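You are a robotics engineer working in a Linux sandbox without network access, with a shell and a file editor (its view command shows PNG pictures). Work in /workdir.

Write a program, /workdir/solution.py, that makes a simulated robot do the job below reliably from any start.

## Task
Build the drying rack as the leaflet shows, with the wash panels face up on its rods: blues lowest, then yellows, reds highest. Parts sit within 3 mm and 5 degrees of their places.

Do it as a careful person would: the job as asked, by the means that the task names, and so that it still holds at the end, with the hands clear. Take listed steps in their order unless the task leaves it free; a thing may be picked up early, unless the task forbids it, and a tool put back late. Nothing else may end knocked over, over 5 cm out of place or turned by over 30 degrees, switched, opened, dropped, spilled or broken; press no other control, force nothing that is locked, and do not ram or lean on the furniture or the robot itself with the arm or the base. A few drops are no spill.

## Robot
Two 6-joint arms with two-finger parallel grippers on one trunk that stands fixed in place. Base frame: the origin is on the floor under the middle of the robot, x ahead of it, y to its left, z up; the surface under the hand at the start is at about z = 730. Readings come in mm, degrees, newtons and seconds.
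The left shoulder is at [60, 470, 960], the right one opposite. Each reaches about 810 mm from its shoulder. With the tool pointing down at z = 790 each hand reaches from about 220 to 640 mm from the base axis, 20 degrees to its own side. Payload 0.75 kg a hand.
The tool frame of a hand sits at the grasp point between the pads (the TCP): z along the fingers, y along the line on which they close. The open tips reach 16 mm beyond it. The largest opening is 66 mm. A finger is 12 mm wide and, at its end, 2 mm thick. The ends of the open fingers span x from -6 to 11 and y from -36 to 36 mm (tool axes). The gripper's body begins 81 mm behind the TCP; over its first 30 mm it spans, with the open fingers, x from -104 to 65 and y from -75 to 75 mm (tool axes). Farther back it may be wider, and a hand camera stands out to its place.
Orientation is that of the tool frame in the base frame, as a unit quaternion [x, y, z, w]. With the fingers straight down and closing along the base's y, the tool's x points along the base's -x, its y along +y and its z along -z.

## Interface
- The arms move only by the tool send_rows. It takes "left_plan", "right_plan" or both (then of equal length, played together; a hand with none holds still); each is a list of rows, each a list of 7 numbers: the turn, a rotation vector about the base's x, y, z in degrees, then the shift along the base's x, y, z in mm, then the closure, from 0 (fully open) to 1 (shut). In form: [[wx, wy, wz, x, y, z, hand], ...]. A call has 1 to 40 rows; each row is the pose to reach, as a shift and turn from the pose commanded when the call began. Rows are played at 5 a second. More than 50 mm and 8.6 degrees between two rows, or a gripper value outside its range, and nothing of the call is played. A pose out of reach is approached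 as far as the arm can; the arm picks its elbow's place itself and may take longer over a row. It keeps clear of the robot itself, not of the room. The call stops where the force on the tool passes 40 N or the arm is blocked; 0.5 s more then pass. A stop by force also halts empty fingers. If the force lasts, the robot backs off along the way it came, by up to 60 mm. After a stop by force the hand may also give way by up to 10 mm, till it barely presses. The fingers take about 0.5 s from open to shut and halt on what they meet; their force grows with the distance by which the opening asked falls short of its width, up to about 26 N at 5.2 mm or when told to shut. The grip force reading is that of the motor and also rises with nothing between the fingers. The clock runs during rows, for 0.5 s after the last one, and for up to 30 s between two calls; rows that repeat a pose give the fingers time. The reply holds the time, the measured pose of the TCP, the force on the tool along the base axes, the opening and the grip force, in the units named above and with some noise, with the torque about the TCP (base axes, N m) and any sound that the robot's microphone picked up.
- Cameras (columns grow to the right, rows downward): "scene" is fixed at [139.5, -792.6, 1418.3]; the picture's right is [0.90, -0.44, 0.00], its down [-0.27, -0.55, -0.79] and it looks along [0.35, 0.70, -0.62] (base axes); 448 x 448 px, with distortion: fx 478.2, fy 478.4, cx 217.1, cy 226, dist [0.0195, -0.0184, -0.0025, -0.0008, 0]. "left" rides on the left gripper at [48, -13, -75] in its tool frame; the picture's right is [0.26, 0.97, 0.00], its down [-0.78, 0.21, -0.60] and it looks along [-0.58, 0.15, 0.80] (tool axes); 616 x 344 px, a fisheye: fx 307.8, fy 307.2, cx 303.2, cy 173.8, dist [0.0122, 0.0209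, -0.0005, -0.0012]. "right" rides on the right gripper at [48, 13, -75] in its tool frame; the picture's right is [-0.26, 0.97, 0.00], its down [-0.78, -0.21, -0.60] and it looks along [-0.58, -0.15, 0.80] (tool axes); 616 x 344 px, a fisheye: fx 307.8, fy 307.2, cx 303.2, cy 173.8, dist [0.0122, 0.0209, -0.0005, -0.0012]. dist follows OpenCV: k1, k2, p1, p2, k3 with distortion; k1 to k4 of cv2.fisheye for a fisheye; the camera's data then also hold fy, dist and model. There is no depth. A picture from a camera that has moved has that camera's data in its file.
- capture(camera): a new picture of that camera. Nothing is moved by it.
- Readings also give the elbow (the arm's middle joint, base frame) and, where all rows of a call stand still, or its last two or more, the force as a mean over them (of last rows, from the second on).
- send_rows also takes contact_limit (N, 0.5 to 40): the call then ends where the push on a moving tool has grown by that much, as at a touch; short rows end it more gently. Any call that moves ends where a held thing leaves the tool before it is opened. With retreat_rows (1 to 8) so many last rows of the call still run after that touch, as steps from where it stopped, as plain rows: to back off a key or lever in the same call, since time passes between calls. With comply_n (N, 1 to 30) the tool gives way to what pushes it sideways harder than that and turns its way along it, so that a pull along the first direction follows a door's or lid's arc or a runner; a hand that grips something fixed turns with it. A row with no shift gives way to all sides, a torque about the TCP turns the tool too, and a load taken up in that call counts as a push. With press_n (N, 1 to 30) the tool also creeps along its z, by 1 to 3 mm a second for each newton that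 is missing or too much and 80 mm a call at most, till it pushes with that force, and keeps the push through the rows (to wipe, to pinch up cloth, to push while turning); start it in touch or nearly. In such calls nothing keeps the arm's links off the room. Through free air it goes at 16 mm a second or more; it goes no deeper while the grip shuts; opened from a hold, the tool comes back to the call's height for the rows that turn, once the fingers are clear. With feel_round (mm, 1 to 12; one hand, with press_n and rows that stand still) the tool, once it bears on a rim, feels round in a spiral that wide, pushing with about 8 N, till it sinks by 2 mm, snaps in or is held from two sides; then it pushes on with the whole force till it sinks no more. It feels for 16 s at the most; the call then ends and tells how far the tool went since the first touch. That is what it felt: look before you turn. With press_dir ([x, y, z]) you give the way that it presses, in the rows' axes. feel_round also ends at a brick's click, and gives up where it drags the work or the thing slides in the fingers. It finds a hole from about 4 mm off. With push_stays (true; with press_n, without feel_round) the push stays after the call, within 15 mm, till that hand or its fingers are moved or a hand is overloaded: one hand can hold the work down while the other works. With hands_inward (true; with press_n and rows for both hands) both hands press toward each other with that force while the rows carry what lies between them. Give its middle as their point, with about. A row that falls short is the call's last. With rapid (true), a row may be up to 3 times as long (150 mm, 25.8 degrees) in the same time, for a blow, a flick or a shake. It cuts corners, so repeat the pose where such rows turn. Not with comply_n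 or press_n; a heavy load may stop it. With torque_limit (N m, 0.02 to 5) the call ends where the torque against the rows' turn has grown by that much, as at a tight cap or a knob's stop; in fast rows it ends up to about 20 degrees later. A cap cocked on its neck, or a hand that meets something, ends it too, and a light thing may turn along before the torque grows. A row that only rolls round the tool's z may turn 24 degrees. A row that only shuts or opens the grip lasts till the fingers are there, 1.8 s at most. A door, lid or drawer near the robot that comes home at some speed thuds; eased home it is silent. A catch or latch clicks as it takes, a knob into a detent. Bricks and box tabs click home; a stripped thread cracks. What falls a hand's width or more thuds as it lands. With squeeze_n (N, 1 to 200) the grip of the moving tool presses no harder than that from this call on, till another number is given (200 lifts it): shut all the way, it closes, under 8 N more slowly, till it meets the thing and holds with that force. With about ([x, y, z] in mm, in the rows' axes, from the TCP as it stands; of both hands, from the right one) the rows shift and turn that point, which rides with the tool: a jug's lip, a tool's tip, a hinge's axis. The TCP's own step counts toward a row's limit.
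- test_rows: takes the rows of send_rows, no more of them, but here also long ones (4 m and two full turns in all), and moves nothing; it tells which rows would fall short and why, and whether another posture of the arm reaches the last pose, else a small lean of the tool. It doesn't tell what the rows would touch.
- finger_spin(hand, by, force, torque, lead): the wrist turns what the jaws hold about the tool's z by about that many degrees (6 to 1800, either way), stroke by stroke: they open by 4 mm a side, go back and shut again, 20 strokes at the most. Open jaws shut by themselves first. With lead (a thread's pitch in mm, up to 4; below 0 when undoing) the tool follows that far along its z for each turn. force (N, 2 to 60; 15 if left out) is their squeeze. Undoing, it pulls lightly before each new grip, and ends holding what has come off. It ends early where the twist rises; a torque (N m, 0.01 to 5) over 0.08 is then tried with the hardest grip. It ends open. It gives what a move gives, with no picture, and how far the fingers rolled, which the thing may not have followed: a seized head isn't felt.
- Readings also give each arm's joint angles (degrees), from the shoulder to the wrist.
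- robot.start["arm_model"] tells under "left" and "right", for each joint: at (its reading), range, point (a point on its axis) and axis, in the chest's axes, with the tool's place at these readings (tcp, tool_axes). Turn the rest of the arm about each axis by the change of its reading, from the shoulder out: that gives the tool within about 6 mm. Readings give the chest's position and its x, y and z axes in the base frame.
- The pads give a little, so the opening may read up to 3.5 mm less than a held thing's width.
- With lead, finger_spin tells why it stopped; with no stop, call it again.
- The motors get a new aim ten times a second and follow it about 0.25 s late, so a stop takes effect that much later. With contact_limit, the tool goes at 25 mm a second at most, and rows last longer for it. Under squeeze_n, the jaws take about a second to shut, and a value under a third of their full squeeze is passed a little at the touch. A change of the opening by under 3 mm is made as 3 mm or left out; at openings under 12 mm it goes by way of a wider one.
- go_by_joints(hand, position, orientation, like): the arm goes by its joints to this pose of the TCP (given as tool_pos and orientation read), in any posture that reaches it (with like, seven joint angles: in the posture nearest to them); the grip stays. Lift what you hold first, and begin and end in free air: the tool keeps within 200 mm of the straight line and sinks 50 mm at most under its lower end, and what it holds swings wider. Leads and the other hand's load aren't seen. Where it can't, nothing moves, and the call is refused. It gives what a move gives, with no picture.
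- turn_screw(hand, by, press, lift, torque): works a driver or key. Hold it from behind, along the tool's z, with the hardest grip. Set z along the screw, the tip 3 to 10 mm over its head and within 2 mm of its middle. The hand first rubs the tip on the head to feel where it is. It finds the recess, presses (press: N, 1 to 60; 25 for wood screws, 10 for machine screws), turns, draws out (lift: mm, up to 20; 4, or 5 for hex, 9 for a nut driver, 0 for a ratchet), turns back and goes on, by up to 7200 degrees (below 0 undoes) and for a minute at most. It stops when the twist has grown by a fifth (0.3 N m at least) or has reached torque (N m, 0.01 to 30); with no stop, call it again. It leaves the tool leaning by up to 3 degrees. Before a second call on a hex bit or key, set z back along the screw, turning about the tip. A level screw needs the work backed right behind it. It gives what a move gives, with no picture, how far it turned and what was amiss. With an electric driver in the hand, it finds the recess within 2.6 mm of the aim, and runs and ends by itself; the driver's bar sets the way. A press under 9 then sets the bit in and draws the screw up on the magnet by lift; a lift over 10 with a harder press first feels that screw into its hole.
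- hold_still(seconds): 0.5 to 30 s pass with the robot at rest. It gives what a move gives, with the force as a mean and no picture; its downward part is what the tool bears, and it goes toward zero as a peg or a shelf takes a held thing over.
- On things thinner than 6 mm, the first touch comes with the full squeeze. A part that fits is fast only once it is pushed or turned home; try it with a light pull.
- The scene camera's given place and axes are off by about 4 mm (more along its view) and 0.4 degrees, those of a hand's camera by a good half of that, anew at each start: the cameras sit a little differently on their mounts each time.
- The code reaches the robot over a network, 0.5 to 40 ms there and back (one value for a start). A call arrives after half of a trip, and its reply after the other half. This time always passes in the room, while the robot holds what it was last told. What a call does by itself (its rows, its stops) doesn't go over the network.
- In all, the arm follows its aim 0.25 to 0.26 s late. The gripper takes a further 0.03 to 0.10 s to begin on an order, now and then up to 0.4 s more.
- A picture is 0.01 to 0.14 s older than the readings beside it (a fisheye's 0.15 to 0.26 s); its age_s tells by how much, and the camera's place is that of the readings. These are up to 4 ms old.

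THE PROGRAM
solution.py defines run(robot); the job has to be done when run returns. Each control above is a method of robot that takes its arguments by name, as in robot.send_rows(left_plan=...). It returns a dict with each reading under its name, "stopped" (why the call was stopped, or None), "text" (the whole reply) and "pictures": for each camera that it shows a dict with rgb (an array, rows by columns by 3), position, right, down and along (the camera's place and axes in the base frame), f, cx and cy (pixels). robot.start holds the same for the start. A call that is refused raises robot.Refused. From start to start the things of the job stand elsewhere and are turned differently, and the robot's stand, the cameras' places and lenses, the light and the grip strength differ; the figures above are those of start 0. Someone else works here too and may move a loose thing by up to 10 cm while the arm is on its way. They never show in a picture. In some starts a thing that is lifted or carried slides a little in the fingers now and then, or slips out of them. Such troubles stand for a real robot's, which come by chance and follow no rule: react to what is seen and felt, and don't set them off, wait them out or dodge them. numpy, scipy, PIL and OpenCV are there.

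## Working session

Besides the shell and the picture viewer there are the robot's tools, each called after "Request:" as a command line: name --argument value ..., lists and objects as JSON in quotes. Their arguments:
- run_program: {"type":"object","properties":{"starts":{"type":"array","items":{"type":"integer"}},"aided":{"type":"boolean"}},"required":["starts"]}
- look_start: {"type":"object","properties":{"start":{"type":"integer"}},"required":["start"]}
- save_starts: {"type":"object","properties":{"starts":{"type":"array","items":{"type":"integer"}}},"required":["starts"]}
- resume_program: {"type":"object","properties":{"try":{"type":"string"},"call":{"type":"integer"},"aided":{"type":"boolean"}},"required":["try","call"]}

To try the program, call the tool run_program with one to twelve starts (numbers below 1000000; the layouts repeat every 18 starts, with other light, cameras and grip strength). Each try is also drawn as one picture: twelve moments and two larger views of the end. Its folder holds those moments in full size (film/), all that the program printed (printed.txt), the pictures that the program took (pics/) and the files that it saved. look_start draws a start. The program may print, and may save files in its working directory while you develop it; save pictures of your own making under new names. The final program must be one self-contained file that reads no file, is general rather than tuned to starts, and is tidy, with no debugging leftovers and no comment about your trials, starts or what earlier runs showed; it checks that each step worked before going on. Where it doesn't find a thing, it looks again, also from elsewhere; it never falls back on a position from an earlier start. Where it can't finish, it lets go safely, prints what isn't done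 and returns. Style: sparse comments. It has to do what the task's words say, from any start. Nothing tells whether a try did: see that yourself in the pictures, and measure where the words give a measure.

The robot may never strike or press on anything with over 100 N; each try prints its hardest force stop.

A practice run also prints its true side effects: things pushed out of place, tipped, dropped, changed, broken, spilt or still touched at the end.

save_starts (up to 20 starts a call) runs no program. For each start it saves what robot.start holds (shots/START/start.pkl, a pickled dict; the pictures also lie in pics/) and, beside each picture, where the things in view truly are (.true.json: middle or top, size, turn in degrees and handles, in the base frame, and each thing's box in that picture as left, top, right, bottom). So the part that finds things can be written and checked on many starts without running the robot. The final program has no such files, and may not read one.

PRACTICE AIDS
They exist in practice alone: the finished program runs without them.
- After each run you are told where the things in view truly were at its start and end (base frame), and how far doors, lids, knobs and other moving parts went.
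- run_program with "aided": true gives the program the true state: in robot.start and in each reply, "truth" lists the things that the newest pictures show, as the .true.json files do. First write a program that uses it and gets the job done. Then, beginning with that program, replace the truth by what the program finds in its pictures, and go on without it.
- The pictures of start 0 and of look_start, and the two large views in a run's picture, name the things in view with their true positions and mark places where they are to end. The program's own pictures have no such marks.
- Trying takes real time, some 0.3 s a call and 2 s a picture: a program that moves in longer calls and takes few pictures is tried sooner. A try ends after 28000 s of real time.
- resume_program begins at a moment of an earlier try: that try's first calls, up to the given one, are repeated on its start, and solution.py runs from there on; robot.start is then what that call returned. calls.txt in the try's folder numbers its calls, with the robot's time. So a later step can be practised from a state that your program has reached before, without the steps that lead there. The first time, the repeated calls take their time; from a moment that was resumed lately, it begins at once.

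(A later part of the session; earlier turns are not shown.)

```bash
cd /workdir && cat s/d_view.py s/e_find.py s/b_kin.py
```

```text
# ---------------------------------------------------------------- pictures

# Doubt about a pose: along and about x, y and z, or else as six nudges.
LEVEL, RESTING, IN_NOTCH = (3, 3, 0.05, 0.05, 0.05, 3), (2, 2, 0.4, 0.3, 0.3, 1.5), (0.2, 2, 0.1, 0.05, 0.05, 0.1)
FREE = (4, 4, 3, 3, 3, 3)
# How far from its slot a part may seem to lie, so that it truly is within 3 mm.
LEEWAY = 2.3


class Thing:
    """Something on the table, on the base or in a hand, whose pose the pictures refine."""

    def __init__(self, shape, T, doubt=LEVEL):
        self.shape, self.local, self.doubt = shape, T, doubt
        self.offset = np.zeros(6)
        self.holder = self.colour = None
        self.since, self.tries, self.leeway = 0, 0, LEEWAY

    @property
    def T(self):
        return self.holder.T @ self.local if self.holder else self.local

    @property
    def middle(self):
        return apply(self.T, self.shape.middle)[0]

    def set(self, T, holder=None):
        self.local, self.holder, self.offset = inv(holder.T) @ T if holder else T, holder, np.zeros(6)

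    def nudge(self, d):
        self.local = nudged(self.local, d)


class View:
    """One picture of a hand camera, with the arm's posture."""

    def __init__(self, arm, picture, number):
        self.arm, self.q, self.number = arm, arm.q, number
        self.f, self.c = np.array([picture['f'], picture['fy']]), np.array([picture['cx'], picture['cy']])
        self.dist = picture['dist']
        axes = rot(rotvec(np.stack([picture['right'], picture['down'], picture['along']], 1)))
        self.mount = inv(arm.chain.forward(self.q)) @ pose(picture['position'], axes)
        self.slack, self.offset, self.doubt = np.zeros(6), np.zeros(6), np.repeat([0.4, 0.12], 3)
        image = cv2.GaussianBlur(picture['rgb'].astype(np.float32), (0, 0), 0.8)
        self.image = (image * 256).astype(np.uint16)
        self.size = np.array(image.shape[1::-1])
        self.clear = np.ones(image.shape[:2], np.uint8)
        lens = inv(self.mount @ arm.mount_error())
        for finger in finger_points(arm.opening, 3, grow=arm.blur):
            for piece in np.concatenate([finger[1:], finger[:-1]], 1):
                seen = apply(lens, piece)
                if seen[:, 2].max() > 0:
                    cv2.fillConvexPoly(self.clear, cv2.convexHull(self.project(seen).astype(np.int32)), 0)

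    def nudge(self, d):
        self.slack = self.slack + d

    def tool(self):
        return nudged(self.arm.calibrated(self.q), self.slack)

    def camera(self):
        return self.tool() @ self.mount @ self.arm.mount_error()

    def project(self, P):
        r = np.hypot(P[..., 0], P[..., 1]) + 1e-9
        a = np.arctan2(r, P[..., 2])
        b, k = np.minimum(a * a, 2.5), self.dist
        return P[..., :2] * (a * (1 + b * (k[0] + b * (k[1] + b * (k[2] + b * k[3])))) / r)[..., None] * self.f + self.c

    def pixel(self, uv):
        u = np.clip(uv + 0.5, 0, self.size - 1).astype(np.intp)
        return u[..., 1], u[..., 0]

    def shows(self, uv):
        return ((uv > 2) & (uv < self.size - 3)).all(-1) & (self.clear[self.pixel(uv)] > 0)

    def sample(self, uv):
        uv = uv.astype(np.float32)
        return cv2.remap(self.image, uv, None, cv2.INTER_LINEAR, borderMode=cv2.BORDER_REPLICATE).astype(np.float32) / 256

    def match(self, uv, normal, reach, tone, greed):
        """Distance along each normal to the likeliest edge (NaN for none); a tone asks for a light or dark inside."""
        step = max(0.5, reach / 10)
        s = np.arange(-reach - 2 * step, reach + 2.01 * step, step)
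        line = uv[:, None] + normal[:, None] * s[:, None]
        profile = sum(self.sample(line + k * normal[:, None, ::-1] * [1, -1]) for k in (-1.5, 0, 1.5)) / 3
        change = profile[:, 2:] - profile[:, :-2]
        slope = norm(change, axis=2) * (tone[:, None] * change.sum(2) <= 0)
        before, here, after = slope[:, :-2], slope[:, 1:-1], slope[:, 2:]
        peak = (here >= before) & (here > after) & (here > 2 + 0.02 * profile[:, 2:-2].max(2))
        peak &= self.shows(line[:, 2:-2])
        score = peak * here ** greed * np.exp(-(s[2:-2] / reach) ** 2)
        best = np.arange(len(uv)), score.argmax(1)
        bend = np.minimum(before[best] - 2 * here[best] + after[best], -1e-6)
        distance = s[2:-2][best[1]] + step * (before[best] - after[best]) / (2 * bend)
        return np.where(score[best] > 0, distance, np.nan)


class Edges:
    """The edges of a thing that a view should show."""

    def __init__(self, view, thing, others, top_only=False):
        self.view, self.thing = view, thing
        camera, T = view.camera(), placed(thing, view)
        eye, lens = camera[:3, 3], inv(camera)
        point, tangent, out = thing.shape.top if top_only else thing.shape.outline(apply(inv(T), eye)[0])
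        point, tangent, out = apply(T, point), tangent @ T[:3, :3].T, out @ T[:3, :3].T
        keep = view.shows(view.project(apply(lens, point)))
        blockers = {thing, *others} if thing.shape is SIDE else {*others} - {thing}
        keep[keep] = ~hidden(view, eye, point[keep], blockers)
        self.point, seen = point[keep], apply(lens, point[keep])
        self.uv = view.project(seen)
        self.flow = np.stack([view.project(seen + 0.1 * axis) - self.uv for axis in camera[:3, :3]], 2) * 10
        self.normal = unit(np.einsum('nij,nj->ni', self.flow, tangent[keep]))[:, ::-1] * [1, -1]
        self.pull = np.einsum('ni,nij->nj', self.normal, self.flow)
        # Close to the lens, distances count in larger units than pixels.
        scale = np.where((self.pull * out[keep]).sum(1) < 0, -1, 1) * np.maximum(norm(self.pull, axis=1) / 2.8, 1)
        self.normal, self.pull = self.normal * scale[:, None], self.pull / scale[:, None]
        self.lengthwise = np.abs(tangent[keep] @ T[:3, 0]) > 0.9
        self.slop = thing.shape.slop * norm(self.pull, axis=1) * self.lengthwise
        self.tone, self.greed = np.full(len(self), thing.shape.tone * top_only), 1.0 if top_only else 0.5
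        if thing.shape is PANEL:
            self.tone = -np.sign((self.pull * (toward_margin(apply(inv(T), self.point)) @ T[:3, :3].T)).sum(1))

    def __len__(self):
        return len(self.point)

    def match(self, reach):
        return self.view.match(self.uv, self.normal, reach + self.slop.mean(), self.tone, self.greed)

    def hits(self):
        return np.abs(self.match(2.5)) < 1.1 + self.slop if len(self) else np.zeros(0, bool)

    def jacobian(self, origin):
        """Pixels along the normals for a nudge of the thing about the origin."""
        return np.c_[self.pull, np.radians(np.cross(self.point - origin, self.pull))]


def placed(thing, view):
    return view.tool() @ thing.local if thing.holder is view.arm else thing.T


def hidden(view, eye, points, things):
    covered = np.zeros(len(points), bool)
    rays = points - eye
    length = (rays * rays).sum(1)
    for thing in things:
        if thing.since > view.number:
            continue
        T = placed(thing, view)
        middle = T[:3, :3] @ thing.shape.middle + T[:3, 3] - eye
        share = np.clip(rays @ middle / length, 0, 1)
        near = np.flatnonzero(norm(rays * share[:, None] - middle, axis=1) < thing.shape.radius)
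        if len(near):
            inset = np.array([1, -1])[:, None] * (0.2 if thing.shape is not MAT else 1.5)
            cuts = (thing.shape.body + inset - (eye - T[:3, 3]) @ T[:3, :3]) / (rays[near] @ T[:3, :3] + 1e-9)[:, None, None]
            enter, leave = cuts.min(2).max(2), cuts.max(2).min(2)
            covered[near] |= ((enter < leave) & (enter < 1) & (leave > 0)).any(1)
    return covered


def in_sight(view, thing):
    camera = view.camera()
    middle = apply(inv(camera) @ placed(thing, view), thing.shape.middle)[0]
    distance = norm(middle)
    return (thing.since <= view.number and distance < 330 + thing.shape.radius
            and (distance < thing.shape.radius or angle(middle, Z) < 66 + np.degrees(np.arcsin(thing.shape.radius / distance))))


def adjust(unknowns, views, things, others, reaches):
    """Fits the unknowns (arms, views, things) to the things' edges in the views, with a narrowing reach in pixels."""
    pairs = [(view, thing) for view in views for thing in things if in_sight(view, thing)]
    spread = block_diag(*[u.doubt if np.ndim(u.doubt) == 2 else np.diag(u.doubt) for u in unknowns])
    prior = np.linalg.inv(spread.T @ spread)
    ends = np.cumsum([len(u.offset) for u in unknowns])
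    slot = {u: np.arange(end - len(u.offset), end) for u, end in zip(unknowns, ends)}
    for reach in reaches:
        information, push = prior.copy(), -prior @ np.concatenate([u.offset for u in unknowns])
        for view, thing in pairs:
            edges = Edges(view, thing, others, top_only=reach > 6 and thing.shape.tone != 0)
            blocks = [(slot[u], J) for u, J in sensitivities(edges) if u in slot] if len(edges) > 5 else []
            if not blocks:
                continue
            distance = edges.match(reach)
            good, scale = np.isfinite(distance), max(0.6, reach / 4) + edges.slop
            group = edges.lengthwise[good].astype(int)
            weight = 1 / (scale ** 2 + distance ** 2)[good] / (1 + np.bincount(group, minlength=2)[group] / 20)
            index, J = np.concatenate([b[0] for b in blocks]), np.hstack([b[1][good] for b in blocks])
            information[np.ix_(index, index)] += (J.T * weight) @ J
            push[index] += (J.T * weight) @ distance[good]
        step = np.linalg.solve(information, push)
        for u in unknowns:
            u.nudge(step[slot[u]])
            u.offset = u.offset + step[slot[u]]


def sensitivities(edges):
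    view, thing, arm = edges.view, edges.thing, edges.view.arm
    tool, camera = view.tool(), view.camera()
    own = edges.jacobian(placed(thing, view)[:3, 3])
    if thing.holder is arm:
        return [(thing, own @ np.kron(np.eye(2), tool[:3, :3]))]
    hand = -edges.jacobian(tool[:3, 3])
    joints = hand @ arm.chain.jacobian(view.q + arm.error[:6], tool[:3, 3] - arm.error[6:9])
    mount = -edges.jacobian(camera[:3, 3]) @ np.kron(np.eye(2), camera[:3, :3])
    blocks = [(view, hand), (arm, np.c_[joints, hand[:, :3], mount])]
    if thing.holder:
        below = thing.holder.T
        return blocks + [(thing, own @ np.kron(np.eye(2), below[:3, :3])), (thing.holder, edges.jacobian(below[:3, 3]))]
    return blocks + [(thing, own)]


def support(thing, views, others):
    """The shares of a thing's lengthwise and crosswise edges that the views bear out, and how many they show."""
    hits, counts = np.zeros(2), np.zeros(2)
    for edges in (Edges(view, thing, others) for view in views if in_sight(view, thing)):
        hit = edges.hits()
        hits += hit[edges.lengthwise].sum(), hit[~edges.lengthwise].sum()
        counts += edges.lengthwise.sum(), (~edges.lengthwise).sum()
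    return (hits / thing.shape.contrast + 1) / (counts + 2), counts


def evidence(thing, views, others):
    """How much of the pictures speaks for a pose; edges that fall on each other count once."""
    total = 0
    for edges in (Edges(view, thing, others) for view in views if in_sight(view, thing)):
        cells, hit = (edges.uv // 5) @ [1, 1000], edges.hits()
        total += len(set(cells[hit])) - 0.5 * len(set(cells[~hit]))
    return total


# ---------------------------------------------------------------- finding things

AREA = np.array([(150.0, -660.0), (860.0, 740.0)])
UPRIGHT, LYING = np.eye(3), rot(X * 90)
# How a top looks from above: weight of its edges, then brightness + j saturation inside and around it.
LOOKS = {BASE: (0.2, 1 - 2j, -1 - 2j), MAT: (1, -1j, 1j), PANEL: (1, 0.5 + 0.25j, -0.4),
         SIDE: (1, 0.3 + 0.3j, -0.3), CAP: (1, -0.3 + 0.6j, 0), ROD: (1, 0.6 - 0.6j, -0.6)}


def line_map(image):
    """Thin lines as complex numbers of their doubled direction, about equally strong whatever their contrast."""
    doubled = -((cv2.Sobel(image, cv2.CV_32F, 1, 0) - 1j * cv2.Sobel(image, cv2.CV_32F, 0, 1)) ** 2).sum(2)
    strength = np.sqrt(np.abs(doubled)) / (30 + image.max(2))
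    ridge = np.maximum(strength - cv2.GaussianBlur(strength, (0, 0), 1.5), 0)
    lines = doubled / (np.abs(doubled) + 1e-6) * ridge ** 2 / (ridge ** 2 + 0.15 ** 2)
    return cv2.GaussianBlur(lines.real, (0, 0), 0.8) + 1j * cv2.GaussianBlur(lines.imag, (0, 0), 0.8)


def overlay(views, plane, xs, ys, known):
    """Lines and colours of all views, laid over each other on a plane, without the known things."""
    total = np.zeros((3, len(xs), len(ys)), np.complex64)
    for view in views:
        camera = view.camera()
        *foot, drop = apply(inv(plane), camera[:3, 3])[0]
        i, j = (slice(*np.searchsorted(axis, at + max(1.6 * drop, 300) * np.array([-1, 1]))) for axis, at in zip((xs, ys), foot))
        points = apply(plane, np.stack(np.broadcast_arrays(xs[i, None], ys[j], 0), -1))
        if min(points.shape) < 3 or drop < 30:
            continue
        seen = apply(inv(camera), points)
        uv = view.project(seen)
        shown = view.shows(uv)
        shown[shown] = ~hidden(view, camera[:3, 3], points[shown] * 1.05 - camera[:3, 3] * 0.05, known)
        weight = cv2.erode(shown.astype(np.float32), None) * drop ** 2 * 4e4 / (seen * seen).sum(-1) ** 2
        patch = view.sample(uv)
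        bright = patch.max(2) + 1
        colour = bright / 255 - 0.5 + 1j * (0.7 - patch.min(2) / bright)
        total[:, i, j] += weight * np.stack([line_map(patch), colour, np.ones_like(colour)])
    return total[:2] / (total[2].real + 0.08)


def pattern(shape, R, top, cell):
    """Points and weights of the top of a shape that rests turned by R."""
    point, tangent, out = (a @ R.T for a in shape.outline(R.T @ (Z * 1e5 + [1, 1, 0])))
    keep = (np.abs(point[:, 2] - top) < 1) & (np.abs(tangent[:, 2]) < 0.1)
    point, tangent, out = point[keep, :2], tangent[keep] @ [1, 1j, 0], unit(out[keep, :2])
    rim = out.any(1)
    edge, inner, outer = LOOKS[shape]
    inset = {BASE: 20, PANEL: 8}.get(shape, 2 * cell)
    bands = np.vstack([point[rim] - inset * out[rim], point[rim] + inset * out[rim]])
    return ((point @ [1, 1j], -edge * tangent ** 2 / len(point)),
            (bands @ [1, 1j], np.repeat([inner, outer], rim.sum()) / rim.sum()))


def proposals(shape, R, floor, views, count, area=AREA, cell=5.0, known=()):
    """The likeliest level poses of a shape turned by R and resting at that height, best first, with their scores."""
    heights = shape.body.reshape(-1, 3) @ R[2] if shape is not ROD else np.array([-ROD_RADIUS, 0])
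    maps = overlay(views, pose(Z * (floor + np.ptp(heights))), *(np.arange(*ends, cell) for ends in area.T), known)
    size = [fft.next_fast_len(n + 30) for n in maps.shape[1:]]
    spectra, patterns = fft.fft2(maps, size), pattern(shape, R, heights.max(), cell)
    best, best_yaw = np.full(size, -9, np.float32), np.zeros(size, np.float32)
    whole = 180 if R is UPRIGHT and shape is not PANEL else 360
    for yaw in np.arange(-90, whole - 90, min(3, 100 * cell / shape.radius)):
        turn, kernels = np.exp(1j * np.radians(yaw)), np.zeros_like(spectra)
        for kernel, (points, weights), factor in zip(kernels, patterns, (turn ** 2, 1)):
            cells = np.round(points * turn / cell)
            np.add.at(kernel, (cells.real.astype(int) % size[0], cells.imag.astype(int) % size[1]), weights * factor)
        score = fft.ifft2((spectra * fft.fft2(kernels).conj()).sum(0)).real
        best_yaw[score > best] = yaw
        best = np.maximum(best, score)
    peaks = np.argwhere(best == cv2.dilate(best, np.ones((9, 9))))
    peaks = peaks[np.argsort(-best[tuple(peaks.T)])[:count]]
    return [(best[i, j], pose((*area[0] + [i * cell, j * cell], floor - heights.min()), rot(Z * best_yaw[i, j]) @ R))
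            for i, j in peaks]


def fit(thing, starts, doubt, views, others, reaches=(6, 4, 3, 2)):
    """Fits a thing from each of the starts (in its holder's frame) and keeps the best, the first at a tie."""
    results = []
    for start in starts:
        thing.local, thing.offset, thing.doubt = start, np.zeros(6), doubt
        adjust([thing], views, [thing], others, reaches)
        score = evidence(thing, views, others) if len(starts) > 1 else 0
        results.append((score + (0.1 * abs(score) + 2) * (not results), thing.local))
    thing.local, thing.offset = max(results, key=lambda result: result[0])[1], np.zeros(6)
    return support(thing, views, others)[0]


def tilts(T, shape):
    """Starts for a thing that may lean on something."""
    centre = pose(shape.middle)
    return [raised(T @ centre @ pose(R=rot([roll, pitch, 0])) @ inv(centre), dz)
            for roll, pitch, dz in [(0, 0, 0), (0, 0, 6), (0, 0, -6), (13, 0, 0), (-13, 0, 0), (0, 6, 0), (0, -6, 0)]]


def paint_hue(panel, views, others):
    """The hue of a panel's wash, from its least bleached pictures."""
    points, colours = apply(panel.T, grid(span(-45, 35, 10), span(-15, 15, 10), [PANEL_HEIGHT])), []
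    for view in views:
        if in_sight(view, panel):
            camera = view.camera()
            uv = view.project(apply(inv(camera), points))
            colours += list(view.sample(uv[None])[0][view.shows(uv) & ~hidden(view, camera[:3, 3], points, others)])
    colours = np.array(sorted(colours, key=sum) or [np.zeros(3)])
    return cv2.cvtColor(colours[:len(colours) // 2 + 1].mean(0, dtype=np.float32)[None, None], cv2.COLOR_RGB2HSV)[0, 0, 0]


class Chain:
    """Kinematics of one arm, elbow up."""

    def __init__(self, model, chest):
        used = [j for j, axis in enumerate(model['axis']) if np.any(axis)]
        shoulder, elbow, wrist = np.array(model['point'])[used][[1, 2, 4]]
        self.range = np.array(model['range'])[used]
        self.shoulder = shoulder + chest
        self.upper, self.fore, self.hand = norm(elbow - shoulder), norm(wrist - elbow), norm(model['tcp'] - wrist)
        self.crook = model['at'][used[2]] - angle(elbow - shoulder, wrist - elbow)
        self.reach = self.upper + self.fore

    def links(self, q):
        turn, up, fore, roll, bend, spin = rot(
            [Z * q[0], Y * (q[1] + self.crook), Y * (q[1] + q[2]), Z * q[3], Y * q[4], Z * q[5]])
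        fore = turn @ fore
        R = fore @ roll @ bend @ spin
        elbow = self.shoulder + self.upper * (turn @ up)[:, 2]
        wrist = elbow + self.fore * fore[:, 2]
        axes = [Z, turn[:, 1], turn[:, 1], fore[:, 2], fore @ roll[:, 1], R[:, 2]]
        points = [self.shoulder, self.shoulder, elbow, wrist, wrist, wrist]
        return pose(wrist + self.hand * R[:, 2], R), np.array(axes), np.array(points)

    def forward(self, q):
        return self.links(q)[0]

    def jacobian(self, q, at):
        _, axes, points = self.links(q)
        return np.c_[np.radians(np.cross(axes, at - points)), axes].T

    def wrist(self, T):
        return T[..., :3, 3] - self.hand * T[..., :3, 2] - self.shoulder

    def solve(self, T):
        """Joint angles for one pose or many; beyond reach, those of the stretched arm."""
        w, a, b = self.wrist(T), self.upper, self.fore
        d = np.clip(norm(w, axis=-1), 50, self.reach - 0.01)
        turn = np.arctan2(w[..., 1], w[..., 0])
        slope = np.arctan2(np.hypot(w[..., 0], w[..., 1]), w[..., 2])
        up = slope - np.arccos((a * a + d * d - b * b) / (2 * a * d)) - np.radians(self.crook)
        fore = slope + np.arccos((b * b + d * d - a * a) / (2 * b * d))
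        F = Rotation.from_euler('ZY', np.c_[turn.ravel(), fore.ravel()]).as_matrix().reshape(*d.shape, 3, 3)
        R = np.swapaxes(F, -1, -2) @ T[..., :3, :3]
        return np.degrees(np.stack([turn, up, fore - up, np.arctan2(R[..., 1, 2], R[..., 0, 2]),
                                    np.arccos(np.clip(R[..., 2, 2], -1, 1)),
                                    np.arctan2(R[..., 2, 1], -R[..., 2, 0])], -1))
```

```bash
cd /workdir; cat rp.py off.py ed.py lg.sh sm.py mk.py; ls
```

```text
# replay a recorded run offline: B=replay('011_start0',upto=call)
exec(open('off.py').read())
class Done(BaseException): pass
class Replay:
    class Refused(Exception): pass
    def __init__(s,d,upto):
        s.d='runs/'+d;s.start,s.rec=pickle.load(open(s.d+'/rec.pkl','rb'));s.i=0;s.upto=min(upto,len(s.rec))
        s.pics=[f for f in sorted(glob.glob(s.d+'/pics/*.png'),key=lambda f:int(os.path.basename(f).split('_')[0])) if not os.path.basename(f).startswith('000')]
    def __getattr__(s,n):
        def f(**k):
            if s.i>=s.upto: raise Done
            if n=='capture':
                while s.i<s.upto-1 and s.rec[s.i][0]!=n: s.i+=1;print('skip call',s.i)
            elif s.rec[s.i][0]=='capture':
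                print('extra call',s.i);return [o for m,_,o in s.rec[:s.i] if m!='capture'][-1]
            m,_,o=s.rec[s.i];s.i+=1
            if m=='capture':
                j=sum(r[0]=='capture' for r in s.rec[:s.i])-1
                o=dict(o,pictures={c:dict(p,rgb=cv2.imread(s.pics[j])[:,:,::-1]) for c,p in o['pictures'].items()})
            return o
        return f
VIEWS=[]
def replay(d,upto=10**9,show=10**9):
    global log,ROB
    ROB=Replay(d,upto);B=Builder(ROB)
    def log(*a):
        if ROB.i>=show: print(ROB.i,*[('%.1f'%x if isinstance(x,(float,np.floating)) else x) for x in a])
    try: B.build()
    except (Done,Stuck,Halted) as e: print('ended',repr(e))
    return B
def state(n):
    view,S=[x for x in VIEWS if x[0].number==n][0];out=[]
    for t,l,h in S:
        c=Thing(t.shape,l);c.holder=h if isinstance(h,Arm) else None
        if isinstance(h,Thing): c.local=[x[1] for x in S if x[0] is h][0]@l
        out.append(c)
    return view,out
def show(ns,cols=3,scale=1,marks=True):
    tile([draw(state(n)[0],state(n)[1] if marks else [],scale) for n in ns],cols)
class _P(pickle.Pickler):
    def persistent_id(s,o): return ('S',o.name) if isinstance(o,Shape) else ('R','') if isinstance(o,Replay) else None
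class _U(pickle.Unpickler):
    def persistent_load(s,p): return SH[p[1]] if p[0]=='S' else None
def keep(o,f): _P(open(f,'wb')).dump(o)
def back(f): return _U(open(f,'rb')).load()
# offline harness
import pickle,glob,time,sys,os,collections
import numpy as np
np.set_printoptions(precision=1,suppress=True,linewidth=220)
QUIET=False;SEARCHES=[];REC=[];VIEWS=[]
def log(*a):
    if not QUIET: print(*[('%.1f'%x if isinstance(x,(float,np.floating)) else x) for x in a])
for f in sorted(glob.glob(os.environ.get('SRC','s')+'/[a-y]_*.py')): exec(compile(open(f).read(),f,'exec'))
RUNS=[0,19,38,61,80,100,120,140,161]
class Rob: pass
def load(r,run='010'):
    st,LOG=pickle.load(open(f'runs/{run}_start{r}/log.pkl','rb'));rob=Rob();rob.start=st;arms={h:Arm(rob,h,s) for h,s in(('left',1),('right',-1))};views=[];truth={}
    for k,(h,pic,o,tr,cmd) in enumerate(LOG):
        arms[h].note(o);views.append(View(arms[h],pic,k+1))
        for t in tr: truth[(t['name'],tuple(np.round(np.array(t['centre'])/3)))]=t
    return list(arms.values()),views,list(truth.values())
def draw(view,things,scale=2,mask=False):
    im=cv2.resize((255*(view.image[:,:,::-1]/65280.)**.8).astype(np.uint8),None,fx=scale,fy=scale,interpolation=cv2.INTER_CUBIC)
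    if mask:
        cs,_=cv2.findContours(view.clear,cv2.RETR_LIST,cv2.CHAIN_APPROX_NONE);cv2.drawContours(im,[((c+.5)*scale).astype(np.int32) for c in cs],-1,(255,0,255),1)
    for t in things:
        if not in_sight(view,t): continue
        e=Edges(view,t,things)
        if not len(e): continue
        d=e.match(2)
        for u,ok in zip((e.uv+.5)*scale-.5,np.abs(d)<1+e.slop): cv2.circle(im,(int(round(u[0]*16)),int(round(u[1]*16))),16,(0,255,0) if ok else (0,0,255),-1,cv2.LINE_AA,4)
    return im[::-1,::-1]
def tile(ims,cols,out='v/a.png'):
    ims=list(ims)+[ims[0]*0]*(-len(ims)%cols);cv2.imwrite(out,np.vstack([np.hstack(ims[i:i+cols]) for i in range(0,len(ims),cols)]))
SH={s.name:s for s in(BODY,MAT,BASE,SIDE,ROD,PANEL,CAP,LEAFLET,STANDS[ROD][0],STANDS[PANEL][0])}
def restore(r):
    arms,views,truth=load(r);E,TH=pickle.load(open(f'v/full{r}.pkl','rb'));tb=Table(arms)
    for a,e in zip(arms,E): a.error=e
    for n,T,c in TH:
        t=Thing(SH[n],T);t.colour=c;(tb.things if len(t.shape.samples) else tb.fixtures).append(t)
    tb.mat,tb.base=tb.things[:2];tb.stands=[(ROD if t.shape.name=='cradles' else PANEL,t.T) for t in tb.fixtures if t.shape.name in ("cradles","bars")]
    return tb,views,truth
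def sub(f,a,b,n=1):
    f=f if '/' in f or '.' in f else __import__('glob').glob(f'/workdir/s/{f}_*.py')[0]
    s=open(f).read();assert a in s,(f,a);open(f,'w').write(s.replace(a,b) if n==0 else s.replace(a,b,n))
def cut(f,a,b,new=''):
    f=f if '/' in f or '.' in f else __import__('glob').glob(f'/workdir/s/{f}_*.py')[0]
    s=open(f).read();i=s.index(a);j=s.index(b,i) if b else len(s);open(f,'w').write(s[:i]+new+s[j:])
#!/bin/bash
# lg.sh run from to [pattern]
awk -v a=${2:-0} -v b=${3:-99999} '$1+0>=a && $1+0<=b' runs/$1/log.txt | grep -E "${4:-plan|put|placed|STOP|search|amiss|SOUND|False|None|gripped|cpu|Error}" | sed 's/  */ /g; s/\[ /[/g; s/ \]/]/g' | cut -c1-${W:-150}
# sm.py RUN [starts]: one line per start with every placement
import re,sys,glob
for d in sorted(glob.glob('runs/%s_start*'%sys.argv[1])):
    if sys.argv[2:] and d.split('start')[1] not in sys.argv[2:]: continue
    out=[];puts=0
    for l in open(d+'/log.txt'):
        if ' plan ' in l:
            m=re.search(r'the (\w)\w+ (?:\w+ )?(side|rod|panel|cap)',l);cur=(m.group(1)+m.group(2)[0].upper() if m else 'X')+('<' if ' left from' in l else '>')
            if ' inf ' in l: out.append('INF')
            puts=0;at=l.split()[0]
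        if ' put ' in l: puts+=1
        if ' placed ' in l:
            v=[float(x) for x in re.search(r'\[(.*?)\]',l).group(1).split()]
            out.append(cur+('%.1f,%.1f'%tuple(v[:2]) if len(v)==6 else '*')+('x%d'%puts if puts>1 else ''))
        if 'STOPPED' in l: out.append('DROP@' +l.split()[0] if 'held' in l else 'STOP@'+l.split()[0])
        if ' search ' in l: out.append('search@'+l.split()[0])
        if 'amiss' in l: out.append('amiss@'+l.split()[0])
        if 'Error' in l: out.append(l.strip())
    print(d[9:],*out,open(d+'/printed.txt').read()[:60])
# mk.py dev [patch code] | final
import sys,glob,re
src=''.join(open(f).read() for f in sorted(glob.glob('/workdir/s/*.py')))
if sys.argv[1]=='final':
    src=''.join(l for l in src.splitlines(True) if not l.rstrip().endswith('# dev'))
else:
    src+='''

import pickle,collections,traceback,time as _t
np.set_printoptions(precision=1,suppress=True,linewidth=220)
VIEWS=collections.deque(maxlen=1);SEARCHES=collections.deque(maxlen=0);REC=[];LOGF=None
def log(*a):
    print(len(REC),*[('%.1f'%x if isinstance(x,(float,np.floating)) else x) for x in a],file=LOGF,flush=True)
def _slim(o):
    o=dict(o)
    if 'pictures' in o: o['pictures']={k:{a:b for a,b in p.items() if a!='rgb'} for k,p in o['pictures'].items()}
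    return o
class _Rec:
    def __init__(s,r): s.r=r;s.start=r.start;s.Refused=r.Refused
    def __getattr__(s,n):
        def f(**k):
            o=getattr(s.r,n)(**k);REC.append((n,k,_slim(o)))
            if o.get('stopped'): log('STOPPED',o['stopped'])
            if 'sound' in o.get('text','').lower() or 'thud' in o.get('text',''): log('SOUND',[l for l in o['text'].splitlines() if 'sound' in l.lower() or 'thud' in l])
            return o
        return f
_run=run
def run(robot):
    global LOGF
    LOGF=open('log.txt','w');t0=_t.process_time()
    try: _run(_Rec(robot))
    except Exception: log(traceback.format_exc());print(traceback.format_exc()[-300:])
    pickle.dump((_slim(robot.start),REC),open('rec.pkl','wb'));log('cpu',_t.process_time()-t0)
'''+(sys.argv[2] if len(sys.argv)>2 else '')+'\n'
open('/workdir/solution.py','w').write(src);compile(src,'s','exec');print(len(src.splitlines()),'lines')
e1.py
e2.py
e3.py
e4.py
e5.py
ed.py
lg.sh
mk.py
mont.py
o1.txt
o2.txt
off.py
old
oor.py
out.txt
pic.py
pics
rc.py
rp.py
runs
s
s018
s019
s020
s022
shots
sm.py
solution.py
src
st
start0
t1.py
t10.py
t11.py
t12.py
t13.py
t14.py
t15.py
t16.py
t17.py
t18.py
t19.py
t2.py
t20.py
t21.py
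t22.py
t23.py
t24.py
t25.py
t26.py
t27.py
t28.py
t29.py
t3.py
t30.py
t31.py
t32.py
t33.py
t34.py
t35.py
t36.py
t37.py
t38.py
t39.py
t4.py
t40.py
t41.py
t42.py
t43.py
t44.py
t45.py
t46.py
t47.py
t48.py
t5.py
t6.py
t7.py
t8.py
t9.py
t_carve.py
t_g.py
t_h.py
t_h2.py
t_m.py
v
x2.py
x3.py
x4.py
x5.py
```

```bash
cd /workdir && export OMP_NUM_THREADS=1 && python sm.py 022 && cat t43.py t44.py t48.py | head -90
```

```text
start40 lS<0.9,-0.3 rS<* rS>0.4,0.2 fR>0.1,-0.5 nR>0.1,0.5 lP>1.8,-0.8 lP>0.3,-1.4 X>* X>* fR>0.0,0.1 lP>1.5,1.8 X>* X>* X>* nR>-0.0,0.6 lP>2.1,-1.1 lP>2.3,0.4 rP>1.1,-0.3 lS<0.1,0.1 X<* lP>1.4,-0.8 lS<-0.5,0.5 rS<* rS>0.6,-0.3 fR<* fR>-0.1,-0.9 nR<-0.1,-0.5 lP>* lP>1.4,-0.3 rP>1.0,0.3 lS<0.2,0.1 rS<* rS>0.1,-0.1 fR<* fR>* fR>* fR>-0.4,1.9 fR>-0.1,0.8 nR<-0.2,0.3 lP>* lP>1.3,-0.4 rP>2.1,0.3 rP>0.8,-0.2 lC<*x6 lC<*x6 lC<*x6 search@1465 lC<-2.5,0.6x6 search@1553 search@1583 INF INF Stopped: a cap is out of reach. Not in place: the near rod, 
start42 lS<0.1,0.1 rS<* rS>0.3,-0.1 fR<-0.0,-0.6 nR<0.0,-1.2 lP>* lP<1.2,-0.8 rP>0.9,0.7 INF X>* INF Stopped: a panel is out of reach. Not in place: the far rod,
start44 lS<0.6,0.0 rS<* rS>0.2,-2.0 fR>0.0,0.2 nR>0.1,-1.5 nR>0.0,-0.5 lP>-0.1,-1.2 rP>-0.3,-0.5 lS<0.1,0.0 X<* X>* X>* amiss@432 nR>0.0,1.2 lP>2.4,-1.6 lP<0.5,-0.2 rP>0.9,-1.2 lS<-0.1,0.1 rS<* rS>-0.1,-0.7 fR<-0.1,1.0 nR<-0.2,-0.9 lP>* lP>2.2,-1.4 lP<2.0,-1.4 lP<* lP<1.9,0.2 lP<2.3,-0.2 lP<1.7,0.5 X>* X>* fR>-0.1,-0.3 lP>1.5,-1.3 rP>-0.0,-0.1 lS<0.2,0.1x2 rS<* rS>0.3,-1.0 fR<-0.0,0.7 nR<-0.1,-1.4 lP>2.2,-1.1 lP<1.2,-0.6 rP>0.3,-0.9 lC<0.7,-0.2 rC>0.4,-0.9 
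start45 DROP@61 search@64 DROP@79 search@82 lS<-0.0,-0.3 rS<* rS>0.4,0.4 fR>-0.0,1.0 nR<-0.1,0.3 lP>1.1,-0.7 rP>1.2,-0.6 amiss@284 lS<0.5,0.6 rS<* rS>0.6,-0.3 fR>0.1,0.1 nR<-0.0,-0.1 lP>* lP>0.5,0.1 rP>1.4,-1.0 rP>0.1,0.3 lS<0.4,1.1 rS<* rS>0.7,-0.4 fR<0.1,0.8 nR<-0.1,-0.6 lP>0.7,-0.1 rP>0.2,-0.2 lC<0.8,1.5 rC>1.1,-0.3 
start49 lS<0.2,-0.3 rS<* rS>0.1,0.3 fR<-0.1,0.2 nR<0.1,0.3 lP>1.2,-0.2 rP>1.0,-0.6 lS<0.5,0.0 rS<* rS>-0.1,-0.3 fR<0.0,-0.3 nR<-0.0,-1.2 lP>* lP>2.2,-0.7 lP<0.7,0.7 rP>0.5,-0.1 lS<0.8,0.4 rS<* rS>0.2,-0.8 fR<-0.1,-1.3 nR<-0.1,-1.3 lP>1.4,-0.1 rP>0.6,-0.9 lC<1.1,0.6 rC>-0.2,-0.5 
start51 lS<0.7,-0.1 rS<* rS>0.9,-1.3 fR<-0.0,-1.1 nR<-0.0,1.2 amiss@192 lP>* lP<0.9,-0.3 rP>4.1,0.1 X>* X<* X<* fR<-0.1,-0.7 lP<0.9,-0.4 rP>4.4,-0.3 X>* X<* X<* X<* X<* X<* search@583 nR<-0.1,-0.0 search@711 Stopped: a panel was not found. Not in place: the left ultra
# landing error of panels by grasp
import re,glob,sys,numpy as np
np.set_printoptions(precision=1,suppress=True,linewidth=200)
V=lambda l,k=0:np.array([float(x) for x in re.findall(r'\[(.*?)\]',l)[k].split()])
R=[]
for f in sorted(glob.glob('runs/%s_start*/log.txt'%sys.argv[1])):
    cur=None
    for l in open(f):
        if ' plan ' in l: cur=dict(arm='L' if ' left from' in l else 'R',g=V(l,1),fr=V(l,0),at=l.split()[0],put=None,ih=None)
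        if cur is None: continue
        if ' gripped ' in l: cur['grip']=V(l);cur['w']=float(l.split()[2])
        if ' in hand ' in l: cur['ih']=V(l,2)
        if ' to ' in l: cur['to']=V(l);cur['fin']='True' in l
        if ' put ' in l: cur['put']=V(l)
        if ' placed ' in l and cur.get('w',0)>45 and cur['ih'] is not None:
            v=V(l);e=v[:2]-cur['put'][:2] if cur['fin'] else v[:2]-cur['to'][:2]
            R.append((round(cur['g'][4]),round(cur['g'][0]),f[14:16],cur['at'],cur['arm'],'F' if cur['fin'] else 'b','z%d'%cur['to'][2],'err',e,'ih',cur['ih'][[0,1,2,4,5]],'grip',cur['grip'][:3]))
for r in sorted(R,key=lambda r:r[:4]): print(*r)
# rod shifts seen after each move, by kind of move
import re,glob,sys,numpy as np,collections
V=lambda l,k=0:np.array([float(x) for x in re.findall(r'\[(.*?)\]',l)[k].split()])
R=collections.defaultdict(list)
for f in sorted(glob.glob('runs/%s_start*/log.txt'%sys.argv[1])):
    cur=None
    for l in open(f):
        if ' plan ' in l:
            m=re.search(r'(side|rod|panel|cap)',l);cur=dict(k=m.group(1) if m else 'X',rack=V(l)[2]>780,sh=[],grip=False,tilt=round(V(l,1)[4]))
        if cur is None: continue
        if ' gripped ' in l: cur['grip']=True
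        if ' seen rod True' in l and cur['grip']: cur['sh'].append(V(l,2)[1])
        if ' placed ' in l and cur['sh']:
            s=max(cur['sh'],key=abs);R[cur['k'],'from rack' if cur['rack'] else 'from mat',cur['tilt']<-35].append(s)
for k in sorted(R): print(k,len(R[k]),*['%.1f'%x for x in sorted(R[k])])
# t48.py RUN_startK call : state and the views of the search that began at this call (first 3 or 6 pictures)
exec(open('rp.py').read())
d,c=sys.argv[1],int(sys.argv[2])
_s=Builder.search
def search(self,shape,point):
    if ROB.i>=c:
        _f=Table.find;got=[]
        def find(tb,shape,views,area,rests,leaning):
            got.append(1)
            if len(got)==2: keep((self,shape,point,list(views)),'st/s%s_%d.pkl'%(d,c));raise Done
            n=len(tb.things);r=_f(tb,shape,views,area,rests,leaning)
            if len(tb.things)>n: del tb.things[n:];keep((self,shape,point,list(views)),'st/s%s_%d.pkl'%(d,c));raise Done
            return r
        Table.find=find
    return _s(self,shape,point)
Builder.search=search
replay(d)
```

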